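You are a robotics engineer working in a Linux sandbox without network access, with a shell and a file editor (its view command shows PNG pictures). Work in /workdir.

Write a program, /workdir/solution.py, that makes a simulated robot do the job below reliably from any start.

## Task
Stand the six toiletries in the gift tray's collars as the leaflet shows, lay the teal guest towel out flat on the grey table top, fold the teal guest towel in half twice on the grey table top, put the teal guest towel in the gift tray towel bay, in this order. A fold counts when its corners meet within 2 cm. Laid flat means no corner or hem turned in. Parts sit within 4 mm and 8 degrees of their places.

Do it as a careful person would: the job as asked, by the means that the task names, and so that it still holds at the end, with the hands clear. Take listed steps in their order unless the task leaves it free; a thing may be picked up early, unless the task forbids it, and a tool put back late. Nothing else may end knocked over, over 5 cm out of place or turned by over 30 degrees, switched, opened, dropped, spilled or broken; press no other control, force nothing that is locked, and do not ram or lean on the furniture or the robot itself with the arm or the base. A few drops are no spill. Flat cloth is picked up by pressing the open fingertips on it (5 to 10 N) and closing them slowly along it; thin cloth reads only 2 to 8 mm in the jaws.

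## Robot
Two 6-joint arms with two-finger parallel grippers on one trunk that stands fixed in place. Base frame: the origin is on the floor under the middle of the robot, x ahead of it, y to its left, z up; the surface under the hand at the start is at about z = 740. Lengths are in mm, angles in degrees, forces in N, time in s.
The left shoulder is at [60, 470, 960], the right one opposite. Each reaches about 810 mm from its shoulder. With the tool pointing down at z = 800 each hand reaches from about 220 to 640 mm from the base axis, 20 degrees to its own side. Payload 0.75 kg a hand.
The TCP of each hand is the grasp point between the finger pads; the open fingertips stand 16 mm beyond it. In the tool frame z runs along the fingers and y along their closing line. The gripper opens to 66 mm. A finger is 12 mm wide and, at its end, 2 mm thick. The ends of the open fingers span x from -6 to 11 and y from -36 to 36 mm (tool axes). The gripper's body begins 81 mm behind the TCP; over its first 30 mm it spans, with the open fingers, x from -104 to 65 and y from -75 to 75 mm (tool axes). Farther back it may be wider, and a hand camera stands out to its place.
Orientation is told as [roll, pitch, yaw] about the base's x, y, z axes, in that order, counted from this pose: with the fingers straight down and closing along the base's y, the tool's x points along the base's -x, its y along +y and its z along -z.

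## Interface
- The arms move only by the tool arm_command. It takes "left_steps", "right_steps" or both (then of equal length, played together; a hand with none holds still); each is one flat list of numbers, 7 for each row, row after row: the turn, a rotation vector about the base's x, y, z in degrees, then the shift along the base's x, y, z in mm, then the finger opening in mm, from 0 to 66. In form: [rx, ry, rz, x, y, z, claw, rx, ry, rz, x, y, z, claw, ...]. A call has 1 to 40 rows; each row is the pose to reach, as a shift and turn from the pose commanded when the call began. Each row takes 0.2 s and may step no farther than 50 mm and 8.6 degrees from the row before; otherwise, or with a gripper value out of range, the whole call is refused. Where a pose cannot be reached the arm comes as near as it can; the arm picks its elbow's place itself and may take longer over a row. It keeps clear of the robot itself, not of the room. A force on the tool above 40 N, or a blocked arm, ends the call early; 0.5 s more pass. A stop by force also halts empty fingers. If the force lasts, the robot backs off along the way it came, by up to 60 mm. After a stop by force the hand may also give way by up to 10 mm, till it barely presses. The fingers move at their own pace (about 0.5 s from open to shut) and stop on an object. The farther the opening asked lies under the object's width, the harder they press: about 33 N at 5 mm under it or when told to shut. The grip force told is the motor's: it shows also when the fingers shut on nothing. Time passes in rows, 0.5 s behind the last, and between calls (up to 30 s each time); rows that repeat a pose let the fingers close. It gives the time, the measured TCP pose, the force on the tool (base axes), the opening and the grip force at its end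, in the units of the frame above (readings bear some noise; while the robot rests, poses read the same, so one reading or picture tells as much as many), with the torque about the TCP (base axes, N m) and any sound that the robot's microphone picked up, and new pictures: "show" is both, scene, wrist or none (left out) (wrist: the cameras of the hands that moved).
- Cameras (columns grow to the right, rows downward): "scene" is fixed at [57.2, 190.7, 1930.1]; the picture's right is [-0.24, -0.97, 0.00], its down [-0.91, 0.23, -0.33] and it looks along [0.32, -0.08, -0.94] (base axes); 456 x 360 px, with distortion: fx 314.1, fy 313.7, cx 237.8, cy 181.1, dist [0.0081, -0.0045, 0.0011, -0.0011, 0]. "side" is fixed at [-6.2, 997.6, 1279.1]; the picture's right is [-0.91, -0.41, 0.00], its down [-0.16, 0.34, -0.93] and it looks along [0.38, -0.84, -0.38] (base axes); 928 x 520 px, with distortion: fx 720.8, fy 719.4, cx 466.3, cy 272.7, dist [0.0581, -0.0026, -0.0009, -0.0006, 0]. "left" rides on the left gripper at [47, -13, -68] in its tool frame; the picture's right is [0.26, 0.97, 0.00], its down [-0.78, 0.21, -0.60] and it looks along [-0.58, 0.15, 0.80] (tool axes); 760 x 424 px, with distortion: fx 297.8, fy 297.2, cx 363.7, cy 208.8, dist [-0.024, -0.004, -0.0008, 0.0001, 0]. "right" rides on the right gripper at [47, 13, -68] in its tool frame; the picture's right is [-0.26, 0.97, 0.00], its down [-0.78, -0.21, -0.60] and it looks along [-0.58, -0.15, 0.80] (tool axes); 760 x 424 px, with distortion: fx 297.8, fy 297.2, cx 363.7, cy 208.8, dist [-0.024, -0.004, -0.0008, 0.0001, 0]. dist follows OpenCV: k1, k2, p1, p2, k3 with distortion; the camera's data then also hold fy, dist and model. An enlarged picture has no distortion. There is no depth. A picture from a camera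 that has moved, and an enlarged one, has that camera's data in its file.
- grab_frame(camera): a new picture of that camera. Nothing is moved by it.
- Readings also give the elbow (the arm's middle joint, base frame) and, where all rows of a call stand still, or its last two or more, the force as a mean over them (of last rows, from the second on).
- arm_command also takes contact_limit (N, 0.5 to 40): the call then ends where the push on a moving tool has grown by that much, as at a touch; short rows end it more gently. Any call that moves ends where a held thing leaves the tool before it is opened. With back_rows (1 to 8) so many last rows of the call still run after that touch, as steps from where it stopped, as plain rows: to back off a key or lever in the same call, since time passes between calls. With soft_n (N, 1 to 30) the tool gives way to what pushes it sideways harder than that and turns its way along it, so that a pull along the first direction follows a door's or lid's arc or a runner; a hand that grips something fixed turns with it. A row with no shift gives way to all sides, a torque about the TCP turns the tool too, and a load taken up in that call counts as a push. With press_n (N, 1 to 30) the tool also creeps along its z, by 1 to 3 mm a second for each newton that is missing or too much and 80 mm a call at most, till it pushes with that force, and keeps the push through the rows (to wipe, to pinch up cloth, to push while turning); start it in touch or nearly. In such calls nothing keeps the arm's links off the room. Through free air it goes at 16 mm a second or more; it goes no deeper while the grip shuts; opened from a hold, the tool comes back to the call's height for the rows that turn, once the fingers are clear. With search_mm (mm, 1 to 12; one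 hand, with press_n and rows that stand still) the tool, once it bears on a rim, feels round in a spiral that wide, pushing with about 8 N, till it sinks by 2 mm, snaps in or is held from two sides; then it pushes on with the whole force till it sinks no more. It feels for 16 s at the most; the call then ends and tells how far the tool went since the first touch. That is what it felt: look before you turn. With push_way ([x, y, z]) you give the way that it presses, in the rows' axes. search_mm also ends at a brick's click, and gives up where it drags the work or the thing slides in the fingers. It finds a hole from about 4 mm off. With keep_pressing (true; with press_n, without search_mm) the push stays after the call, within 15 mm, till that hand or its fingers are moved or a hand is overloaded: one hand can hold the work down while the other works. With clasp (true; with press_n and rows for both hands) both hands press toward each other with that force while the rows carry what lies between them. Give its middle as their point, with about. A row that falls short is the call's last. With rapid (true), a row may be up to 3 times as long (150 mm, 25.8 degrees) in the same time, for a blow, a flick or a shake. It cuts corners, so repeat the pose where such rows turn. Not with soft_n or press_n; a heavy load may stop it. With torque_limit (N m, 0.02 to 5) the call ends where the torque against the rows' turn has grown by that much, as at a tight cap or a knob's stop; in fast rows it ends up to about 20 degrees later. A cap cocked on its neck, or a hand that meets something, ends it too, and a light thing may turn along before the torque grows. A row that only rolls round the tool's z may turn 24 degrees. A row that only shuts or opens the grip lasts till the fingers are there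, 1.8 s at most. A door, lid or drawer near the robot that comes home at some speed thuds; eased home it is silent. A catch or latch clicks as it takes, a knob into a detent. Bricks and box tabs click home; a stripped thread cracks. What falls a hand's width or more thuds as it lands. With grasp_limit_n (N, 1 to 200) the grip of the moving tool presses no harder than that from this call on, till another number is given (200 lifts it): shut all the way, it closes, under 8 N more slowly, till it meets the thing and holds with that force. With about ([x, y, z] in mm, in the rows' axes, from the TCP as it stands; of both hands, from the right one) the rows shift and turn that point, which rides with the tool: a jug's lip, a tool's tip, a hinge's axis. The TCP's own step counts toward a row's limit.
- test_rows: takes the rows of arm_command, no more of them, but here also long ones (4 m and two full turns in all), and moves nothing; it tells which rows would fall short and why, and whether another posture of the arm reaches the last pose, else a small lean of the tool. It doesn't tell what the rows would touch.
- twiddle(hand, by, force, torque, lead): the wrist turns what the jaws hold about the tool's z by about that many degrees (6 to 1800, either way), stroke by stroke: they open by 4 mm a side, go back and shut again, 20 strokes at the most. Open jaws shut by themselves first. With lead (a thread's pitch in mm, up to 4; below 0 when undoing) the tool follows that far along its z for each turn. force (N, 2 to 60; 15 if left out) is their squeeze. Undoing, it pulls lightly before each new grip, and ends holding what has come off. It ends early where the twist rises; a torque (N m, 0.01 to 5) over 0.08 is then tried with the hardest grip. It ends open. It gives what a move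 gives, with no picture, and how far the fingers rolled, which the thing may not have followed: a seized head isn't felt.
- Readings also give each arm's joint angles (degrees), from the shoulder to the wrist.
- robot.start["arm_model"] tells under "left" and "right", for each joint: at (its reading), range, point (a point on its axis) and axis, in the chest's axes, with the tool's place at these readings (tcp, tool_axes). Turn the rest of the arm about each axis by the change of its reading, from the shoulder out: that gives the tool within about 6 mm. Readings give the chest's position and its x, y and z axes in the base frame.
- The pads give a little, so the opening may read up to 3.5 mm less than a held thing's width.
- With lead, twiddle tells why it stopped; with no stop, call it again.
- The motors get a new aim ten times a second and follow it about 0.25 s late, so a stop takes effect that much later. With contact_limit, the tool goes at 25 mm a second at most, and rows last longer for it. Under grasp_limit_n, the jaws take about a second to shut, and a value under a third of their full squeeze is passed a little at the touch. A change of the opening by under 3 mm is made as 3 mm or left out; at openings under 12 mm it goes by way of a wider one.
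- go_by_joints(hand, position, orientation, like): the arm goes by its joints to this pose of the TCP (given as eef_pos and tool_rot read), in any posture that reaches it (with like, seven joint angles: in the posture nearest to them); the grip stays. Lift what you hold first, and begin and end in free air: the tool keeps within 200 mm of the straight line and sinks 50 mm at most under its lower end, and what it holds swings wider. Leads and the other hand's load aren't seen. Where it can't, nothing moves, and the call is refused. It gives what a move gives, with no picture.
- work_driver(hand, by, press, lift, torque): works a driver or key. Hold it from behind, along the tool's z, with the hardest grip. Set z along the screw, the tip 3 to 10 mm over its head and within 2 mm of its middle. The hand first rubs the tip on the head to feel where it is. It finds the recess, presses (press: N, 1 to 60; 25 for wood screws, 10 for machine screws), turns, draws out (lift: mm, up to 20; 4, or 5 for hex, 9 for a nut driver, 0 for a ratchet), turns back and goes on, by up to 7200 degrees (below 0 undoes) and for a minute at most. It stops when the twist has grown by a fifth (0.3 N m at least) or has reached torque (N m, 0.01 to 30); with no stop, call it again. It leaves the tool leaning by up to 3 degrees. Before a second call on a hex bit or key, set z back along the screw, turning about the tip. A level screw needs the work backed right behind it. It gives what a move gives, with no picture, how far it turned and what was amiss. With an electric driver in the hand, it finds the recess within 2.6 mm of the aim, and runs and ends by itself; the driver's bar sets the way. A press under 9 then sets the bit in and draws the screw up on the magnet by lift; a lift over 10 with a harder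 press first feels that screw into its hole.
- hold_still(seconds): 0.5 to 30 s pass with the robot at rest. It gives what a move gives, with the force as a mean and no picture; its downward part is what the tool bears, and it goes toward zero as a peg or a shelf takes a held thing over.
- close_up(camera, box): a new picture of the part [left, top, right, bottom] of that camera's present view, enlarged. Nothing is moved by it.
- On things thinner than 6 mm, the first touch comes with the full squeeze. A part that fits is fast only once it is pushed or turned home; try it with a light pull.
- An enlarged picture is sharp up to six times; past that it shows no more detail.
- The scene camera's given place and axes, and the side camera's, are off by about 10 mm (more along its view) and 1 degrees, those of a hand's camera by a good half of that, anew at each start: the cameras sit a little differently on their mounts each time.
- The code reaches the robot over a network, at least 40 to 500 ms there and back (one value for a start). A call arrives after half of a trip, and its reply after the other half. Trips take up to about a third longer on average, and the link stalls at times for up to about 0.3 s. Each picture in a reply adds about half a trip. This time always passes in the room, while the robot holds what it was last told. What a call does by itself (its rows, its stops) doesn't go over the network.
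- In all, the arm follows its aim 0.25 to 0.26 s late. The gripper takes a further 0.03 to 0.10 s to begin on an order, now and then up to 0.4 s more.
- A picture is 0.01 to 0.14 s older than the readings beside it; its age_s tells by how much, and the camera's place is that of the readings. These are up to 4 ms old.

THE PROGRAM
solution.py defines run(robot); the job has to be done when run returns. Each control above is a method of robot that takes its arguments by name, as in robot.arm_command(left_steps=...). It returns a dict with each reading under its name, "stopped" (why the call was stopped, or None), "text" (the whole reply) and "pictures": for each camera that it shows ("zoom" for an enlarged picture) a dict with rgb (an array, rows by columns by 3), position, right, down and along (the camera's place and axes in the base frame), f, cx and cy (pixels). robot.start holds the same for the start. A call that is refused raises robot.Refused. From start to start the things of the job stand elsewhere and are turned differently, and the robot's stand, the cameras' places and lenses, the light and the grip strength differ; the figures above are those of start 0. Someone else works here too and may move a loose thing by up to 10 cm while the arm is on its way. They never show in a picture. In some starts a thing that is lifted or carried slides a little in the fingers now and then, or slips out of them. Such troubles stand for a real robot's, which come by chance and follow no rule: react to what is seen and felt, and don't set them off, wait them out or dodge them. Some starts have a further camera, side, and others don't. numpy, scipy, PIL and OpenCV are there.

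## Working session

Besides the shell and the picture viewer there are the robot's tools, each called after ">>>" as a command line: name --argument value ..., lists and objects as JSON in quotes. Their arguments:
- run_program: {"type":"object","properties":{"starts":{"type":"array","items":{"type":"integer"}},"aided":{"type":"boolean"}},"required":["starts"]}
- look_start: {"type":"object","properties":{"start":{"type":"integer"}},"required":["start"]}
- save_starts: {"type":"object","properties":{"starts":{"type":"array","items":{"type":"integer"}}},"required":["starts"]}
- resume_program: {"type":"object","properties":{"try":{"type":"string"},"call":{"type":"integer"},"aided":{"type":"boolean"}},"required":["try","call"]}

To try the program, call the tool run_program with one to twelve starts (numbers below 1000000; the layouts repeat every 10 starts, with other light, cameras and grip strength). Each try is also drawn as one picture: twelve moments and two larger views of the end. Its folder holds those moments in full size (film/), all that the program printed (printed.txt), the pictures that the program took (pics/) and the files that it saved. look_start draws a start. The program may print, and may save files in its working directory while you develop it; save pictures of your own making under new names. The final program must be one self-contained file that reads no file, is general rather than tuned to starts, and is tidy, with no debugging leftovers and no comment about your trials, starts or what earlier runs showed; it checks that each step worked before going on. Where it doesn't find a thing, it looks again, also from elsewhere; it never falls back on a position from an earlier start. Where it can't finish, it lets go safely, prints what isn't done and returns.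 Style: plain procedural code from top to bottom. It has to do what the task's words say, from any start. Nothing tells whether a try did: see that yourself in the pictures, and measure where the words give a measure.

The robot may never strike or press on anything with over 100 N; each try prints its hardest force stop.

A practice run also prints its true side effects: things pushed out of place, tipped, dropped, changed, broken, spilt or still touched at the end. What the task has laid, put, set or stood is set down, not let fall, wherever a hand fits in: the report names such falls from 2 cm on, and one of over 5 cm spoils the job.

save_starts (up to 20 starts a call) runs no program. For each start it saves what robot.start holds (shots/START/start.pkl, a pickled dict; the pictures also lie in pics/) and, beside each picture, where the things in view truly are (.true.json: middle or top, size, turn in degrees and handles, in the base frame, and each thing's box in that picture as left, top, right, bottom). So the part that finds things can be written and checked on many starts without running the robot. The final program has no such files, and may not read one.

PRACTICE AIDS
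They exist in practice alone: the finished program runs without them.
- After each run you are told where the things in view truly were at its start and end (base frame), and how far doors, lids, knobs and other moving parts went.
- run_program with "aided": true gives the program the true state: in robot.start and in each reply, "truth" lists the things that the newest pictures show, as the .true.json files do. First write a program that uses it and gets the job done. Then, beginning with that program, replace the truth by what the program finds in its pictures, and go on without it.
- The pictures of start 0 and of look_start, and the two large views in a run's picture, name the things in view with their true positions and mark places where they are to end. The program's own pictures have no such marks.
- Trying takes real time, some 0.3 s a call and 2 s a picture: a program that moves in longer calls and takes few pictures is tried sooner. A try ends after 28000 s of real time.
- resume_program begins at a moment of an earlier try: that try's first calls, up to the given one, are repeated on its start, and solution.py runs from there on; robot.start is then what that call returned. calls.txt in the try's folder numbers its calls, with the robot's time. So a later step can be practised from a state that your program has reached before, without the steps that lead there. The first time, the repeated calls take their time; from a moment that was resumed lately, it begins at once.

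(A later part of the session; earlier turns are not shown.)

```bash
cd /workdir && cat src/h_cloth.py src/i_hold.py
```

```text
# ---------------------------------------------------------------- the towel's outline

TOWEL, PLY = (292.0, 351.0), 6.0


def outline_of(cloth, low, cell):
    """Points 2 mm apart around a map's patch, anticlockwise."""
    contour = max(cv2.findContours(cloth.astype(np.uint8), cv2.RETR_EXTERNAL, cv2.CHAIN_APPROX_NONE)[0], key=len)
    loop = low + cell * contour[:, 0, ::-1]
    loop = (np.roll(loop, 1, axis=0) + loop + np.roll(loop, -1, axis=0)) / 3
    loop = np.r_[loop, loop[:1]]
    way = np.r_[0, np.cumsum(np.linalg.norm(np.diff(loop, axis=0), axis=1))]
    marks = np.arange(0, way[-1], 2.0)
    return np.c_[np.interp(marks, way, loop[:, 0]), np.interp(marks, way, loop[:, 1]), np.full(len(marks), TABLE)]


def area_of(loop):
    """The share of the whole towel's area that the outline holds."""
    return cv2.contourArea(loop[:, :2].astype(np.float32)) / np.prod(TOWEL)


def spot_on(loop, point, inward, reach=28):
    """The outline's spot nearest to the point, with the direction inward and that many points of the rim either side."""
    rim = np.roll(loop, reach - np.linalg.norm(loop - point, axis=1).argmin(), axis=0)[:2 * reach + 1]
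    return dict(point=rim[reach], inward=inward, rim=rim - rim[reach])


def moved(spot, shift, inward):
    """A spot beside this one that is known by the same rim."""
    return dict(point=spot["point"] + shift, inward=inward, rim=spot["rim"] - shift)


def sharpened(vertex):
    """The vertex as the crossing of the two straight hems beside it, if it is a square corner."""
    arms = vertex["rim"][20::-1], vertex["rim"][36:]
    (a, b), (along_a, along_b) = (arm.mean(0) for arm in arms), (unit(arm[-7:].mean(0) - arm[:7].mean(0)) for arm in arms)
    sine = np.cross(along_b, along_a)[2]
    shift = a + along_a * np.cross(along_b, b - a)[2] / max(sine, 0.1)
    if sine < 0.93 or length(shift) > 11:
        return dict(vertex, square=False)
    steps = np.arange(0.0, 57, 2)[:, None]
    return dict(vertex, square=True, point=vertex["point"] + shift, rim=np.r_[along_a * steps[:0:-1], along_b * steps])


def vertices(loop, bluntest=150):
    """The outline's convex spots, each also with its index and its angle."""
    ahead, behind = (np.roll(loop, shift, axis=0) - loop for shift in (-18, 18))
    angles = np.degrees(np.arctan2(np.cross(ahead, behind)[:, 2], np.sum(ahead * behind, 1))) % 360
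    least = np.min([np.roll(angles, shift) for shift in range(-12, 13)], axis=0)
    return [sharpened(dict(spot_on(loop, loop[i], unit(unit(ahead[i]) + unit(behind[i]))), index=i, angle=angles[i]))
            for i in np.flatnonzero((angles == least) & (angles < bluntest))]


def hems_of(loop):
    """The straight stretches of the outline between two vertices, each with its ends, direction, length and bulge."""
    corners, hems = vertices(loop), []
    for first, last in zip(corners, corners[1:] + corners[:1]):
        run = np.roll(loop, -first["index"], axis=0)[:(last["index"] - first["index"]) % len(loop) + 1]
        span = last["point"] - first["point"]
        hem = dict(ends=(first, last), middle=run[len(run) // 2], along=unit(span), inward=np.cross(Z, unit(span)),
                   length=length(span), bulge=np.abs(np.cross(run - first["point"], unit(span))[:, 2]).max())
        if hem["bulge"] < 22 and hem["length"] > 90:
            hems.append(hem)
    return hems


def oblong(loop):
    """The near, right, far and left hem, if the outline has four straight ones with square corners; else None."""
    hems = hems_of(loop)
    if len(hems) != 4 or not all(end["square"] for hem in hems for end in hem["ends"]):
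        return None
    first = int(np.argmax([hem["inward"][0] for hem in hems]))
    return hems[first:] + hems[:first]


def shade(views, points, inward):
    """How much darker it is just outside the points than just inside them, as at a ply's edge that faces a camera."""
    darker = []
    for view in views:
        green = np.where(behind_fingers(view), np.nan, view["rgb"][..., 1]).astype(np.float32)
        outside, inside = (sample(green, project(view, points + offset * inward)) for offset in (-3, 6))
        darker.append(np.nan_to_num(1 - outside / (inside + 1)))
    return np.max(darker, axis=0)


def stand_off(middle):
    """Open both hands and take them high up on either side of the point, looking at it."""
    for hand in HANDS:
        S["arm"][hand]["claw"] = 66.0
    move({hand: [raised(hand_pose(hand), 880)] for hand in HANDS}, pace=42)
    for hand in HANDS if middle[1] > 0 else HANDS[::-1]:
        y = np.clip(middle[1], -120, 150) + SIDE[hand] * 290
        travel(hand, (np.array([np.clip(middle[0] - 60, 290, 330), y, 1130]), attitude(-SIDE[hand] * 88, 10)), pace=42)


def survey_towel():
    """Both hands' views of the towel, and its outline."""
    for _ in range(3):
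        stand_off(S["towel"])
        views = [look(hand) for hand in HANDS]
        cloth = towel_map(views, TABLE + PLY / 2, 2.0)
        if cloth.sum() < 1000:
            cloth = towel_map([look("scene")], TABLE + PLY, 2.0)
            if cloth.sum() < 1000:
                break
            views = []
        last, S["towel"] = S["towel"], at(MAP_LOW + 2.0 * np.argwhere(cloth).mean(0), TABLE)
        if views and length(S["towel"] - last) < 110:
            return views, outline_of(cloth, MAP_LOW, 2.0)
    raise GiveUp("the towel is nowhere to be seen")


# ---------------------------------------------------------------- holding cloth

ANY_WAY = block((0, 180), (0, -15, 15, -30, 30, -45, 45), (-30, -15, 0, 15, 30, 42))  # facing, askew and tilt of a pinch
ACROSS = block((-90, 90), np.arange(-40, 41, 10), (-15, 0, 15, 25, 33, 40))


def sight_vertex(hand, vertex, z):
    """Where the hand's camera has the vertex from close by; None if it is not there."""
    view, rim = look(hand), vertex["rim"]
    teal = np.minimum(tint(view["rgb"], TEAL, 2.0), 0.09) + np.where(behind_fingers(view), np.nan, 0).astype(np.float32)
    along = unit(rim[6:] - rim[:-6])
    pose, share, _ = fit_edges(view, (at(vertex["point"], z), np.eye(3)),
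                               lambda _: [(teal, 0.02, rim[3:-3], along, np.cross(along, Z))],
                               (16, 10, 6, 4), [0.05, 0.05, 3, 12, 12, 0.05], within=3)
    return at(pose[0], TABLE) if share > 0.4 else None


def yaw_of(hand):
    """Where the hand would face if it stood upright, counted on from where its arm points."""
    point, axes = hand_pose(hand)
    lean = np.cross(axes[:, 2], -Z)
    axes = turn(unit(lean) * np.degrees(np.arccos(-axes[2, 2]))) @ axes
    return facing(hand, point) + wrap(bearing(-axes[:, 0]) - facing(hand, point))


def leaning(hand, point, yaw, points):
    """The pose at the point, facing yaw, that leans no more than reach and room ask for."""
    outward, best = heading(facing(hand, point)), (-np.inf, None)
    for lean in range(0, 76, 5):
        for way in (outward, -X, X) if lean else (X,):
            pose = point, turn(np.cross(way, Z) * lean) @ attitude(yaw)
            margin = min(slack(hand, pose) - 10, trunk_gap(hand, pose) - 5, clearance(pose, hand_boxes(None, 10), points) - 12)
            best = max(best, (margin, pose), key=lambda entry: entry[0])
        if best[0] > 0:
            break
    return best[1]


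def over(pose, height=70):
    """The pose from which the hand sees the spot that it is to pinch."""
    return pose[0] + height * Z + (0.2 * height) * unit(pose[1][:, 0] * [1, 1, 0]), pose[1]


def pinches(hand, vertex, inset, ways=ANY_WAY, dip=0):
    """The poses in which the hand can pinch the cloth that far in from the vertex, as (cost, pose), the best first."""
    point, found = at(vertex["point"] + inset * vertex["inward"], TABLE + PLY), []
    points = np.r_[obstacles(heap=False), other_hand(hand)]
    for about, askew, tilt in ways:
        pose = point, turn(np.cross(vertex["inward"], Z) * dip) @ attitude(bearing(vertex["inward"]) + about + askew, tilt)
        spare = min(slack(hand, pose), slack(hand, over(pose)))
        if spare > 4 and min(trunk_gap(hand, pose), trunk_gap(hand, over(pose))) > 0:
            room = min(clearance(here, hand_boxes(None, 66), points) for here in (pose, over(pose)))
            if room > 5:
                found.append((abs(askew) / 15 + abs(tilt) / 20 + abs(read_joints(hand, pose)[5]) / 90
                              + max(0, 10 - spare) / 4 + max(0, 20 - room) / 8, pose))
    return sorted(found, key=lambda entry: entry[0])


def hands_apart(poses):
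    """The gap between the two hands at these poses."""
    return clearance(poses["left"], hand_boxes(None, 66), placed(poses["right"], PALM_SKIN))


def two_pinches(pair, *how):
    """The best poses for the left and the right hand on these two vertices, as (cost, poses); None if there are none."""
    options = [(a[0] + b[0], dict(left=a[1], right=b[1]))
               for b in pinches("right", pair["right"], *how)[:12] for a in pinches("left", pair["left"], *how)[:12]]
    for cost, poses in sorted(options, key=lambda entry: entry[0]):
        if hands_apart(poses) > 25 and hands_apart({hand: over(pose) for hand, pose in poses.items()}) > 15:
            return cost, poses
    return None


def best_pair(pairs, *how):
    """Of these (cost, spot, spot), the pair that the hands can best pinch, as (poses, spots); None if there is none."""
    best = np.inf, None
    for cost, *spots in sorted(pairs, key=lambda entry: entry[0]):
        pair = dict(zip(HANDS, sorted(spots, key=lambda spot: -spot["point"][1])))
        found = cost < best[0] and two_pinches(pair, *how)
        if found and cost + found[0] < best[0]:
            best = cost + found[0], (found[1], pair)
    return best[1]


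def together(*stages, **options):
    """Take the hands through these stages, each of which has a pose for each hand; go on if cloth slips from one."""
    for _ in range(3):
        stopped = move({hand: [stage[hand] for stage in stages] for hand in stages[0]}, **options)
        if "held thing" not in (stopped or ""):
            break
        gaps = [sum(length(pose[0] - hand_pose(hand)[0]) for hand, pose in stage.items()) for stage in stages]
        stages = stages[int(np.argmin(gaps)):]


def has_cloth(hand):
    return S["arm"][hand]["claw"] == 0 and opening(hand) > 1.0


def along_jaws(hand, way):
    """The part of a level direction that lies along the fingers' closing line."""
    line = unit(hand_pose(hand)[1][:, 1] * [1, 1, 0])
    return line * (line @ unit(way * [1, 1, 0]))


def pinch(goals, spots, gape=40.0, plies=1):
    """Look again at each hand's spot, press the open fingertips on the cloth and close them along it. On several
    plies, and toward another hand, the inner finger stays where it is and pins the cloth. Gives for each hand
    how far from its spot that finger pressed, or None if the cloth was not there or not caught."""
    for hand in HANDS:
        if hand not in goals and not has_cloth(hand):
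            park(hand)
    try:
        for hand, pose in goals.items():
            travel(hand, over(pose), pace=42)
    except GiveUp:
        return None
    seen = {hand: sight_vertex(hand, spots[hand], TABLE + PLY * (plies - 0.5)) for hand in goals}
    if any(point is None for point in seen.values()):
        return None
    goals = {hand: (point + seen[hand] - spots[hand]["point"] + 3 * (plies - 1) * Z, axes) for hand, (point, axes) in goals.items()}
    for hand in goals:
        S["arm"][hand]["claw"] = gape
    above = {hand: (point + (10 + PLY * plies) * Z, axes) for hand, (point, axes) in goals.items()}
    together(above, pace=16)
    settle(above, within=2.5, tries=2)
    together(goals, pace=6)

    middle = np.mean([point for point, _ in goals.values()], axis=0)
    slides = {hand: spots[hand]["inward"] if plies > 1 else along_jaws(hand, middle - goals[hand][0]) for hand in goals}

    def press(widths):
        command(press_n=7 + (plies > 1), push_way=[0, 0, -1], **{hand + "_steps": [
            float(v) for width in widths for v in (0, 0, 0, *slides[hand] * (gape - width) / 2, width)] for hand in goals})

    press([gape] * 5)
    offsets = {}
    for hand in goals:
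        tip = hand_pose(hand)[0]
        close = sight_vertex(hand, dict(spots[hand], point=seen[hand]), tip[2] + PLY * plies / 3)
        offsets[hand] = tip + gape / 2 * unit(along_jaws(hand, spots[hand]["inward"])) - (seen[hand] if close is None else close)
    press([*np.linspace(gape, 0, 9), 0])
    set_claws({hand: 0 for hand in goals})
    for hand in goals:
        S["arm"][hand]["lag"] = np.zeros(6)
    if all(has_cloth(hand) for hand in goals):
        return offsets
    release({hand: -slide for hand, slide in slides.items()})
    return None


def choose_place():
    """Settle the flat towel's lane and the x of its near hem, so that the right hand can best reach its far hem."""
    places = []
    for y, near, _ in block(np.arange(100, 161, 15), np.maximum((230, 221, 212), S["table edge"] + 12), (0,)):
        spots = [dict(point=np.array([near + TOWEL[0] + farther, y + aside - 150, TABLE]), inward=-X)
                 for farther, aside in ((-8, 0), (0, 0), (10, -8), (10, 8))]
        costs = [min([cost for cost, _ in pinches("right", spot, 8, ACROSS)] + [15]) for spot in spots]
        places.append((np.mean(costs) - near / 15, y, near))
    S["place"] = min(places)[1:]


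def sweep(paths, spin=0.0, **options):
    """Take the fingertips, which hold cloth, through these points, and turn the hands by spin as far as they can."""
    points, poses = obstacles(heap=False), {}
    corners = {hand: [hand_pose(hand)[0], *path] for hand, path in paths.items()}
    counts = np.max([np.linalg.norm(np.diff(path, axis=0), axis=1) for path in corners.values()], axis=0) // 60 + 1
    for hand, path in corners.items():
        spots = np.concatenate([np.linspace(a, b, int(count) + 1)[1:] for a, b, count in zip(path, path[1:], counts)])
        ahead = facing(hand, path[-1])
        yaws = np.linspace(yaw_of(hand), np.clip(yaw_of(hand) + spin, ahead - 145, ahead + 145), len(spots) + 1)[1:]
        poses[hand] = [leaning(hand, spot, yaw, points) for spot, yaw in zip(spots, yaws)]
    together(*(dict(zip(poses, stage)) for stage in zip(*poses.values())), **options)


def release(ways, comb=0):
    """Open the hands, each shifting its way so that the finger behind stays where it is. Let that finger comb
    the hem out by that many mm, and lift the hands off."""
    together(*({hand: shifted(hand, (4.5 * way + 0.7 * Z) * row) for hand, way in ways.items()} for row in range(1, 5)),
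             widen=10.5)
    if comb:
        together({hand: shifted(hand, comb * way + 4 * Z) for hand, way in ways.items()}, pace=8)
    together({hand: shifted(hand, 70 * Z) for hand in ways}, pace=15)


def abreast(gap, *stages):
    """Paths for both hands, that far apart on either side of the towel's lane, through these (x, height)."""
    return {hand: [np.array([x, S["place"][0] + SIDE[hand] * gap / 2, TABLE + height]) for x, height in stages]
            for hand in HANDS}


def lift_abreast(gap, height):
    """Lift the cloth that both hands hold over the lane, turning them about their middle; tells whether both kept it."""
    left, right = (hand_pose(hand)[0] + 110 * Z for hand in HANDS)
    (y, near), middle, span = S["place"], (left + right) / 2, left - right
    spin, shift = 90 - bearing(span), np.array([near + 110, y, TABLE + height]) - middle
    change = gap * heading(bearing(span)) - span
    sweep({hand: [middle + share * shift + SIDE[hand] * turn(Z * spin * share) @ (span + share * change) / 2
                  for share in (0, 0.25, 0.5, 0.75, 1)] for hand in HANDS}, spin, pace=26)
    return all(has_cloth(hand) for hand in HANDS)


def spread_out(gap, away):
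    """Lift the cloth that both hands hold and draw it down on the table, away from the robot or toward it.
    Tells whether both hands kept it to the end."""
    y, near = S["place"]
    if away:
        start, end = near - 5, near + 278
        way = (start + 50, 220), (end - 30, 50)
    else:
        start, end = near + 285, near + 32
        way = (start - 85, 227), (end + 35, 50)
    if not lift_abreast(gap - 12, 360):
        return False
    sweep(abreast(gap, (start, 300), (start, 268)), pace=22, rest=5)
    if not all(has_cloth(hand) for hand in HANDS):
        return False
    sweep(abreast(gap, *way, (end, 12)), pace=30)
    release({hand: along_jaws(hand, SIDE[hand] * Y) for hand in HANDS})
    S.update(towel=np.array([near + 150, y, TABLE]), laid=end)
    return True
```

```bash
cd /workdir && cat src/j_flat.py src/k_fold.py; cat exp/e7.py exp/dev_tail.py
```

```text
# ---------------------------------------------------------------- laying the towel flat

def hang(hand):
    """Lift the towel by the spot that the hand holds until it hangs free before the other hand's camera;
    gives how far it reaches down."""
    here, other = hand_pose(hand)[0], OTHER[hand]
    top = np.array([S["place"][1] + 100, 60 - 60 * SIDE[hand], TABLE + 480])
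    S["arm"][other]["claw"] = 66.0
    travel(other, (at(top - 330 * SIDE[hand] * Y, TABLE + 210), attitude(90 * SIDE[hand], 15)), pace=42)
    sweep({hand: [at(here, max(here[2], TABLE + 130)), at((here + top) / 2, TABLE + 440), top]}, pace=26, rest=5)
    view, S["towel"] = look(other), at(top, TABLE)
    depths = np.arange(230.0, 476, 3)
    plane = hand_pose(hand)[0] + block(np.arange(-110, 111, 3), (0,), -depths).reshape(-1, len(depths), 3)
    widths = (sample(tint(view["rgb"], TEAL, 2.0), project(view, plane)) > 0.035).sum(0)
    return depths[widths > 1].max(initial=230)


def lay_tail(hand, reach):
    """Lower the hanging towel to the hand's side, so that its lowest corner trails on the table."""
    top, aside = hand_pose(hand)[0], SIDE[hand] * Y
    sweep({hand: [at(top, TABLE + reach + 25), at(top + 120 * aside, TABLE + reach - 30),
                  at(top + 250 * aside, TABLE + max(reach - 150, 110))]}, pace=24)


def take_tail(hand):
    """Pinch the tip of the tail that lies before the hand; tells whether it was caught."""
    cloth = towel_map([look(hand)], TABLE + PLY / 2, 2.0)
    tips = vertices(outline_of(cloth, MAP_LOW, 2.0), 165) if cloth.sum() > 500 else []
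    for tip in sorted(tips, key=lambda tip: tip["angle"] / 4 - SIDE[hand] * tip["point"][1])[:1]:
        for _, pose in pinches(hand, tip, 18)[:1]:
            return bool(pinch({hand: pose}, {hand: tip}))
    return False


def spread_diagonal(hand):
    """Pass the towel from hand to hand, each taking the corner that hangs lowest, until they hold two
    opposite corners; then spread it, doubled along that diagonal."""
    for turn_number in range(6):
        reach = hang(hand)
        if not has_cloth(hand):
            return
        lay_tail(hand, reach)
        if not has_cloth(hand) or not take_tail(OTHER[hand]):
            continue
        if reach < 405 - 10 * turn_number:
            lift_abreast(min(reach - 50, 250), 400)
        elif spread_out(min(reach - 45, 390), True):
            return
        hand = OTHER[hand] if has_cloth(OTHER[hand]) else hand
    put_down(hand)


def put_down(hand):
    """Lower what the hand holds of the towel to the table, and let go."""
    y, near = S["place"]
    S["towel"] = np.array([near + 130, y - 50, TABLE])
    sweep({hand: [at(S["towel"], max(hand_pose(hand)[0][2], TABLE + 150)), S["towel"] + 45 * Z]}, pace=20)
    release({hand: np.zeros(3)})


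def take_anywhere(loop):
    """Pinch the towel at the sharpest vertex that a hand can reach, or farther in where it may lie in plies."""
    inset = 42 if len(hems_of(loop)) > 2 and area_of(loop) < 0.6 else S["dice"].uniform(20, 30)
    options = [(cost + vertex["angle"] / 15 + S["dice"].uniform(0, 2), hand, vertex, pose)
               for vertex in vertices(loop, 165) for hand in HANDS for cost, pose in pinches(hand, vertex, inset)[:1]]
    for _, hand, vertex, pose in sorted(options, key=lambda option: option[0])[:1]:
        pinch({hand: pose}, {hand: vertex})


def upper_hem(views, loop):
    """Where the towel lies doubled along a diagonal, a pair of spots on the long hem of the upper ply. That hem
    shows as a dark line from one end of the diagonal across the lower ply."""
    gaps = np.linalg.norm(loop[:, None] - loop, axis=2)
    tips, polygon = loop[list(np.unravel_index(gaps.argmax(), gaps.shape))], loop[:, :2].astype(np.float32)
    if gaps.max() < 400:
        return []
    ways, lines = np.arange(60.0, 356, 5), []
    for end, far_end in (tips, tips[::-1]):
        side = np.sign(np.cross(far_end - end, loop.mean(0) - end)[2])
        for angle, offset, _ in block(np.arange(28, 58), np.arange(-21, 40, 3), (0,)):
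            along = heading(bearing(far_end - end) + side * angle)
            inward = -side * np.cross(Z, along)
            lines.append((at(end + offset * inward, TABLE + 1.5 * PLY), along, inward))
    starts, alongs, inwards = (np.array(part)[:, None] for part in zip(*lines))
    points = starts + alongs * ways[:, None]
    depth = np.array([cv2.pointPolygonTest(polygon, (x, y), True) for x, y in points[:, ::4, :2].reshape(-1, 2)])
    depth = np.repeat(depth.reshape(len(lines), -1), 4, axis=1)[:, :len(ways)]
    dark = np.clip(shade(views, points, inwards) - 0.08, 0, 0.12) * np.where(depth > 14, 1, 0.3 * (depth > -8))
    best = dark.sum(1).argmax()
    start, along, inward = lines[best]
    last = ways[dark[best] > 0].max(initial=0)
    spots = []
    for way in (max(55, ways[(dark[best] > 0) & (depth[best] > -8)].min(initial=0) - 10), last - 25):
        point = at(start + way * along, TABLE)
        spot = spot_on(loop, point, inward, 36)
        spots.append(moved(spot, point - spot["point"], inward))
    return [(0, *spots)] if length(spots[0]["point"] - spots[1]["point"]) > 170 else []


def hem_pairs(loop, hem):
    """Pairs of spots near the ends of a hem, with how much less good they are than its corners."""
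    first, last = (end["point"] for end in hem["ends"])
    return [(a + b, spot_on(loop, first + (29 + 24 * a) * hem["along"], hem["inward"]),
             spot_on(loop, last - (29 + 24 * b) * hem["along"], hem["inward"]))
            for a in range(3) for b in range(3) if hem["length"] - 24 * (a + b) > 255]


def long_hems(loop):
    """Pairs of spots on the long hems that run across; the hem that was held last is the likeliest to be turned in."""
    return [(cost + abs(TOWEL[1] - hem["length"]) / 15 + hem["bulge"] / 8 + 2 * (abs(hem["middle"][0] - S["laid"]) < 80), a, b)
            for hem in hems_of(loop) for cost, a, b in hem_pairs(loop, hem)
            if abs(hem["along"][1]) > 0.5 and np.ptp(loop @ hem["along"]) > TOWEL[1] - 28]


def by_corners(hem):
    """The two spots of a hem by which it is folded."""
    return [moved(end, sign * 26 * hem["along"], hem["inward"]) for end, sign in zip(hem["ends"], (1, -1))]


def far_hold(hems):
    return best_pair([(0, *by_corners(hems[2]))], 8, ACROSS)


def lies_flat(hems):
    """Whether these four hems are those of the whole towel, lying as the folds need it."""
    y, near = S["place"]
    corners = np.array([hem["ends"][0]["point"] for hem in hems])
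    return (all(abs(hem["length"] - size) < 16 and hem["bulge"] < 12 for hem, size in zip(hems, TOWEL[::-1] * 2))
            and hems[0]["inward"][0] > 0.97 and corners[:, 0].min() > near - 22 and abs(corners[:, 1].mean() - y) < 45
            and far_hold(hems))


def lay_flat():
    """Spread the towel again and again until it lies flat; gives its hems."""
    passes, doubled = 0, False
    for _ in range(20):
        views, loop = survey_towel()
        hems = oblong(loop)
        if hems and lies_flat(hems):
            return hems
        pairs = long_hems(loop) if area_of(loop) > 0.68 else upper_hem(views, loop) if doubled else []
        hold = passes < 5 and best_pair(pairs, 18)
        passes = passes + 1 if hold else 0
        if not hold:
            take_anywhere(loop)
        elif pinch(*hold):
            spread_out(length(hand_pose("left")[0] - hand_pose("right")[0]), hold[1]["left"]["inward"][0] < 0)
            doubled = False
        for hand in [hand for hand in HANDS if has_cloth(hand)][:1]:
            spread_diagonal(hand)
            passes, doubled = 0, True
    raise GiveUp("the towel does not come to lie flat")


# ---------------------------------------------------------------- folding

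ARC = ((0.09, 0.2), (0.3, 0.3), (0.55, 0.3), (0.78, 0.19), (0.92, 0.07), (1, 0))  # shares of the way: along and up


def landing_axes(hand, point, yaw, back):
    """The attitude in which the hand best lays a hem down at the point: its fingers leaning back toward the crease."""
    points = obstacles(heap=False)
    for dip, tilt, _ in block((12, 6, 0, -9, -18), (0, 15, -15, 30, -30), (0,)):
        pose = point, turn(np.cross(back, Z) * dip) @ attitude(yaw, tilt)
        if slack(hand, pose) > 6 and trunk_gap(hand, pose) > 10 and clearance(pose, hand_boxes(None, 42), points) > 12:
            return pose[1]
    return leaning(hand, point, yaw, points)[1]


def fold_over(poses, spots, marks, gape, plies, allowance):
    """Pinch the spots on one hem and lay them on the marks on the opposite one; tells whether the cloth was caught."""
    offsets = pinch(poses, spots, gape, plies)
    if not offsets:
        return False
    starts, yaws, ends = {hand: hand_pose(hand) for hand in spots}, {hand: yaw_of(hand) for hand in spots}, {}

    def aim(hand, mark):
        back, across = marks[hand]["inward"], unit(marks[hand]["inward"] - spots[hand]["inward"])
        reflected = offsets[hand] - 2 * across * (offsets[hand] @ across)
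        point = at(mark + reflected + allowance, TABLE + 12 + 2 * PLY * plies)
        yaw = yaws[hand] + 2 * wrap(bearing(across) + 90 - yaws[hand], 180)
        ends[hand] = point, landing_axes(hand, point, yaw, back)

    def arc(stages):
        steps = {hand: step_between(starts[hand], ends[hand]) for hand in spots}
        return [{hand: nudged(starts[hand], step * share + np.r_[0, 0, 0, Z * rise * length(step[3:])])
                 for hand, step in steps.items()} for share, rise in stages]

    marks = {hand: dict(mark, point=mark["point"] + (15 if plies == 1 else 5) * mark["inward"]) for hand, mark in marks.items()}
    for hand in spots:
        aim(hand, marks[hand]["point"])
    together(*arc(ARC[:-2]), pace=20)
    for hand in spots:
        seen = sight_vertex(hand, marks[hand], TABLE + PLY * (plies - 0.5))
        if seen is not None:
            aim(hand, seen)
    together(*arc(ARC[-2:]), pace=12)
    release({hand: -unit(along_jaws(hand, mark["inward"])) for hand, mark in marks.items()}, 55 * (plies - 1))
    return True


ALLOW = [np.zeros(3), 3 * X - 11 * Y]


def fold_once(hems):
    """Fold the far hem onto the near one."""
    return fold_over(*far_hold(hems), dict(zip(HANDS, by_corners(hems[0]))), 40, 1, ALLOW[0])


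def fold_again(loop, hems):
    """Fold the left end onto the right one. A deep bite stiffens the hem, so that its corners turn over with it."""
    _, right, _, left = hems
    spot = spot_on(loop, left["ends"][1]["point"] - 70 * left["along"], left["inward"], 50)
    mark = spot_on(loop, right["ends"][0]["point"] + 70 * right["along"], right["inward"], 50)
    options = pinches("left", spot, 22, ACROSS, 12)
    return options and fold_over(dict(left=options[0][1]), dict(left=spot), dict(left=mark), 60, 2, ALLOW[1])


def put_in_bay(hems):
    """Take the folded towel by its four corners and draw it down into the bay; tells whether it was caught."""
    end = hems[1]
    spot = moved(end["ends"][0], 23 * end["along"], turn(Z * -20) @ end["inward"])
    options = pinches("right", spot, 18, ACROSS, 25) or pinches("right", spot, 18, ACROSS, 18)
    if not options or not pinch(dict(right=options[0][1]), dict(right=spot), 54, 4):
        return False

    def over_bay(*offsets):
        return dict(right=list(placed(S["tray"], np.array(offsets) + [BAY - 48, -62, TRAY_FLOOR])))

    here = hand_pose("right")[0]
    spin = wrap(bearing(S["tray"][1][:, 0]) - bearing(end["along"]))
    sweep(dict(right=[here + [45, 60, 130], here + [45, 60, 250]]), spin, pace=18)
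    sweep(over_bay((20, 20, 260)), pace=25)
    if not follow_tray(look("right"), 8):
        regain_tray()
    sweep(over_bay((64, 165, 250), (64, 165, 200)), pace=25, rest=4)
    sweep(over_bay((36, 95, 155), (8, 25, 55), (0, 0, 18)), pace=18)
    release(dict(right=S["tray"][1] @ -unit(Y + 0.35 * X)), 20)
    S["towel"] = placed(S["tray"], BAY * X)
    return True
def spreads():
    C=tc(False)[:,:2]; d=np.linalg.norm(C[:,None]-C,axis=2); return d
def shots_at(tag,hand,c,**more):
    s=SIDE[hand]
    for name,ax in (('top',attitude(-20*s,-26)),('end',attitude(-90*s,15)),('diag',attitude(-50*s,5))):
        p=pose_to_see(hand,c+np.array([10,-10*s,0]),ax,170)
        if slack(hand,p)<2 or trunk_gap(hand,p)<0 or clearance(p,hand_boxes(None,66),obstacles())<10: log('skip',name); continue
        try: travel(hand,p,pace=40)
        except GiveUp: continue
        keep(tag+name,look(hand,c+block((-30,65),(-65*s,30*s),(0,))),corner=c,shot=True,**more)
    go(hand,raised(hand_pose(hand),900),pace=40)
def corner_shots(tag,hems,hands):
    for hand in hands:
        shots_at(tag,hand,hems[0]['ends'][0 if hand=='left' else 1]['point']+10*Z,hems=hems)
        if hand=='left': park(hand)
def spy_folds():
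    G=globals(); pn,rl=pinch,release
    def pinch_(*a):
        r=pn(*a); log('   bites',r and [b[:2] for b in r.values()],[opening(h) for h in a[0]],'PINCH',len(a[0]),a[2:],bool(r),sys._getframe(1).f_code.co_name); return r
    def release_(w,*a):
        if sys._getframe(1).f_code.co_name in('fold_over','put_in_bay'): log('   landed',[(hand_pose(h)[0].round().tolist(),opening(h)) for h in w],tc().round().astype(int).tolist())
        rl(w,*a)
    G['pinch'],G['release']=pinch_,release_
def towel_trial(limit):
    rng=np.random.default_rng(int(S['tray'][0][1]**2)%1000)
    for cycle in range(12):
        t0=time.time(); n0=S['robot'].n
        log('===== flatten'); hems=lay_flat(); C=tc(False); dump()
        order=[np.linalg.norm(C-h['ends'][0]['point'],axis=1).argmin() for h in hems]
        log('RES0',S['robot'].n-n0,round(time.time()-t0),true('towel').get('lies_open'),C[order].round().astype(int).tolist())
        ALLOW[0]=rng.choice([0,-7])*Y; ALLOW[1]=3*X-(11+ALLOW[0][1]/2)*Y
        log('===== fold 1')
        if not fold_once(hems): continue
        loop=survey_towel()[1]; hems=oblong(loop); C=tc(False)[order,:2]; KEEP[-1].update(tag='F1',order=order)
        log('RES1',ALLOW[0][1],C[3]-C[0],C[2]-C[1],hems and [round(h['length']) for h in hems])
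        if not hems or area_of(loop)>0.6: continue
        corner_shots('f1',hems,HANDS)
        log('===== fold 2')
        if not fold_again(loop,hems): continue
        loop=survey_towel()[1]; hems=oblong(loop); C=tc(False)[order,:2]; KEEP[-1].update(tag='F2',order=order)
        log('RES2',spreads().max().round(),C[2]-C[1],C[3]-C[1],C[0]-C[1],hems and [round(h['length']) for h in hems])
        if not hems or area_of(loop)>0.35: continue
        corner_shots('f2',hems,['right'])
        if time.time()-S['robot'].t0>limit or cycle>8:
            log('===== bay'); r=put_in_bay(hems); C=tc()[order,:2]
            log('RES3',r,spreads().max().round(),C[2]-C[1],C[3]-C[1],C[0]-C[1],true('towel')['centre'],true('tray')['centre'])
            if r:
                mark('bay'); shots_at('bay','right',tc(False).mean(0),tray=S['tray'])
                travel('right',pose_to_see('right',placed(S['tray'],-35*X),attitude(0,-20),330),pace=40); keep('bayall',look('right',tray_points()),tray=S['tray']); park('right'); return
        if time.time()-S['robot'].t0>limit+900: return
def run(robot):
    robot=Proxy(robot)
    try:
        begin(robot); S['towel']=at(S['heap'].mean(0),TABLE); S['dice']=np.random.default_rng(0)
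        S['table edge']=S['tray'][0][0]-TRAY_HALF-45
        for n in ITEMS:
            log('=====',n); pack(n)
        S['heap']=np.empty((0,3)); park('left'); choose_place(); log('PLACE',S['place']); spy_cloth(); spy_folds()
        towel_trial(3600)
    except Exception: log(traceback.format_exc()); print('failed')
    log('END',robot.n); dump(); save_state('state.pkl')


# ======== development only
import pickle, time, traceback, sys
np.set_printoptions(suppress=True, linewidth=200, precision=1)
TRUE = {}
NAMES={'bath foam':'small bath foam bottle','soap':'rose soap carton','shower gel':'small shower gel bottle','bath oil':'bath oil vial','lip balm':'lip balm stick','body butter':'body butter jar','towel':'teal guest towel','tray':'gift tray','leaflet':'gift set leaflet'}
def log(*a):
    with open('log.txt','a') as f: f.write(' '.join(str(x) for x in a)+'\n')
def true(name): return TRUE.get(NAMES.get(name,name))
class Proxy:
    def __init__(s,robot):
        s.r=robot; s.start=robot.start; s.Refused=robot.Refused; s.n=0; s.t0=time.time(); s.note(robot.start)
    def note(s,r):
        for t in r.get('truth') or []: TRUE[t['name']]=t
    def __getattr__(s,k):
        def call(**a):
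            r=getattr(s.r,k)(**a); s.n+=1; s.note(r)
            f=sys._getframe(1); chain_=[]
            while f and len(chain_)<5 and f.f_code.co_name!='run': chain_.append(f.f_code.co_name); f=f.f_back
            who='<'.join(c for c in chain_ if c not in('command','go','<dictcomp>','<listcomp>'))
            if k=='arm_command':
                S['reply']=r
                log(f"#{s.n} t={r['time']:.0f} real={time.time()-s.t0:.0f} {who}",*[f"{h[0]} n={len(a[h+'_steps'])//7} {hand_pose(h)[0]} F={force(h)} o={opening(h)} g={r[h+'_grip_force']}" for h in HANDS if h+'_steps' in a],{x:y for x,y in a.items() if 'steps' not in x} or '',r['stopped'] or '',[l[:200] for l in r['text'].splitlines() if 'short' in l] or '',[l for l in r['text'].splitlines() if 'sound' in l.lower() or 'heard' in l.lower()] or '')
            else: log(f"#{s.n} {k} {a.get('camera','')} {who}")
            return r
        return call
KEEP=[]
def keep(tag,view,**more):
    KEEP.append(dict({k:v for k,v in view.items() if k not in('rgb','raw')},tag=tag,u8=np.clip(view['raw'],0,255).astype(np.uint8),truth=dict(TRUE),n=S['robot'].n,**more))
def dump():
    pickle.dump((KEEP,{k:v for k,v in S.items() if k not in('robot','reply')}),open('keep.pkl','wb'))
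def save_state(name):
    pickle.dump(dict({k:v for k,v in S.items() if k not in('robot','reply')},reply={k:v for k,v in S['reply'].items() if k!='pictures'}),open(name,'wb'))
def tpose(name):
    t=true(name); return np.r_[t['centre'],t['yaw'],t['tilt']] if t else None
def spy():
    G=globals(); fi,ft=fit_item,fit_tray
    def fit_item_(view,name,guess,doubt,spread,hidden=False):
        p,share=fi(view,name,guess,doubt,spread,hidden); who=sys._getframe(1).f_code.co_name
        if who not in('recognise','<listcomp>'):
            t=tpose(name)
            log(f'   fit {name} {who} share={share:.2f} step={step_between(guess,p)} mid={middle_of(name,p)} tilt={np.degrees(np.arccos(min(1,p[1][2,2]))):.1f} true={t}')
            keep(who,view,item=name,guess=guess,fit=p,share=share,held=dict(S['held']),tray=S['tray'],items=dict(S['item']),args=(doubt,spread))
        return p,share
    def fit_tray_(view,guess,doubt,hidden=False):
        r=ft(view,guess,doubt,hidden); who=sys._getframe(1).f_code.co_name
        if who=='follow_tray': log(f'   tray share={r[1]:.2f} step={step_between(guess,r[0])} at={r[0][0]} {turn_of(r[0][1])} true={tpose("tray")}')
        return r
    tf=track_face
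    def track_face_(view,name,guess,face,hand_at):
        p,m=tf(view,name,guess,face,hand_at); t=tpose(name); tt=true('tray')
        rel=placed(inverse(S['tray']),middle_of(name,p))-placed(inverse((at(tt['centre'],TABLE),turn(Z*(tt['yaw']+90)))),t[:3])
        log(f'   track {name} match={m:.2f} step={step_between(guess,p)} err_rel_tray={rel} true={t}')
        keep('track',view,item=name,guess=guess,fit=p,share=m,held=dict(S['held']),tray=S['tray'],items=dict(S['item']),face=face)
        return p,m
    G['fit_item'],G['fit_tray'],G['track_face']=fit_item_,fit_tray_,track_face_
def begin(robot):
    set_up_arms(robot); set_up_cameras(robot)
    S.update(leaflet=None,item={},heap=np.empty((0,3)),packed=[],collar={n:n for n in ITEMS}); S['ruled out']=[]; S['failed poses']=[]; S['misses']=[]
    learn_balance(view_of('scene',robot.start['pictures']['scene']))
    learn_the_rig()
    log('tray',S['tray'][0],tpose('tray'))
    for h in HANDS: log(h,S['arm'][h]['offsets'],S['camera'][h]['error'])
    take_stock()
    log('leaflet',S['leaflet'] and (placed(S['leaflet'],96.5*X),bearing(S['leaflet'][1][:,0])-90),tpose('leaflet'))
    for n,p in S['item'].items(): log(n,middle_of(n,p),round(bearing(p[1][:,0])),standing(p),tpose(n))
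import glob
def resume(robot):
    r=robot.start
    for f in sorted(glob.glob('/workdir/runs/*/state*.pkl'),reverse=True):
        try: s=pickle.load(open(f,'rb'))
        except Exception: continue
        p=s.get('reply',{})
        if abs(p.get('time',-9)-r['time'])<1.2 and all(length(np.array(p[h+'_eef_pos'])-r.get(h+'_eef_pos',p[h+'_eef_pos']))<3 for h in HANDS):
            S.update(s); S.update(robot=robot,reply=r if 'left_eef_pos' in r else p); robot.n=s.get('calls',0) or int(open(f.rsplit('/',1)[0]+'/calls.txt').read().splitlines()[-1].split()[0]); log('resumed',f); return
    raise RuntimeError('no state')
def mark(tag=''):
    S['calls']=S['robot'].n; save_state(f'state_{S["calls"]}.pkl'); log('MARK',tag,S['calls'])
def tc(fresh=True):
    if fresh: S['robot'].grab_frame(camera='scene')
    t=true('towel'); return np.array(t['own_corners'],float)
def snap(tag,cam='scene'):
    v=look(cam,block((170,640),(-260,330),(TABLE,)) if cam=='scene' else None); keep(tag,v); t=true('towel')
    log('SNAP',tag,np.array(t['own_corners']).round().astype(int).tolist(),'open',t.get('lies_open'),'top',t.get('top_z')); return v
def side(tag,box=((180,560),(-80,330),(TABLE,TABLE+140))):
    if 'side' not in S['camera']:
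        p=S['robot'].grab_frame(camera='side')['pictures']['side']
        S['camera']['side']=dict(given=camera_pose(p),error=np.zeros(6),lens=lens_of(p),balance=np.ones(3))
    v=look('side',block(*box)); keep(tag,v); t=true('towel')
    log('SNAP',tag,np.array(t['own_corners']).round().astype(int).tolist(),'open',t.get('lies_open'),'top',t.get('top_z')); return v
def shown(tag,views,loop):
    if not views: log("SHOW none"); return
    t=true('towel'); C=np.array(t['own_corners'],float); V=vertices(loop)
    KEEP.append(dict(tag=tag,map=[np.nan_to_num(from_above(v,np.where(behind_fingers(v)[...,None],np.float32(0),v['rgb']),(130,-330),(700,370),TABLE+3,1.5)).clip(0,255).astype(np.uint8) for v in views],loop=loop,V=V,C=C,n=S['robot'].n,towel=S['towel'],views=[dict({k:x for k,x in v.items() if k not in('rgb','raw')},u8=np.clip(v['raw'],0,255).astype(np.uint8)) for v in views]))
    log('SHOW',tag,C.round().astype(int).tolist(),'open',t.get('lies_open'),'top',t.get('top_z'),'hems',[(round(h['length']),round(h['bulge'])) for h in hems_of(loop)])
def show(tag):
    views,loop=survey_towel(); KEEP[-1]['tag']=tag; return views,loop,vertices(loop)
def spy_cloth():
    G=globals(); sv=sight_vertex; lk=look; last={}; S.setdefault('laid',0)
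    def look_(*a): last['v']=lk(*a); return last['v']
    def sight_vertex_(hand,vertex,*a):
        p=sv(hand,vertex,*a); C=tc(False); log('   sight',hand,vertex['point'],'->',p,'true',C[np.linalg.norm(C-vertex['point'],axis=1).argmin()])
        if CLOSE: keep('sight',last['v'],sets=[((vertex['point'] if p is None else p)+vertex['rim']+3*Z,(0,255,255))])
        return p
    su,pn,hg,tt,la=survey_towel,pinch,hang,take_tail,lift_abreast
    def survey_(*a):
        r=su(*a); shown('',*r); mark(); return r
    def pinch_0(goals,*a):
        log('   hold',[(h[0],p[0][:2].round().tolist(),round(bearing(-p[1][:,0])),round(np.degrees(np.arccos(-p[1][2,2])))) for h,p in goals.items()])
        if KEEP and 'map' in KEEP[-1] and 'hold' not in KEEP[-1]: KEEP[-1]['hold']=[p[0] for p in goals.values()]; KEEP[-1]['who']=[h[0].upper() for h in goals]
        return pn(goals,*a)
    def hang_(hand):
        r=hg(hand); C=tc(False); p=hand_pose(hand)[0]; keep('hang %d'%r,last['v'])
        log('   hang',hand,r,'true',round(p[2]-C[:,2].min()),'from corners',np.linalg.norm(C-p,axis=1).round(),opening(hand)); return r
    def take_tail_(hand):
        v=lk(hand); keep('tail',v); return tt(hand)
    def lift_(*a):
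        r=la(*a); C=tc(); log('   lifted',a,r,[np.linalg.norm(C-hand_pose(h)[0],axis=1).round().tolist() for h in HANDS]); return r
    G['look'],G['sight_vertex'],G['survey_towel'],G['pinch'],G['hang'],G['take_tail'],G['lift_abreast']=look_,sight_vertex_,survey_,pinch_0,hang_,take_tail_,lift_
CLOSE=False
```

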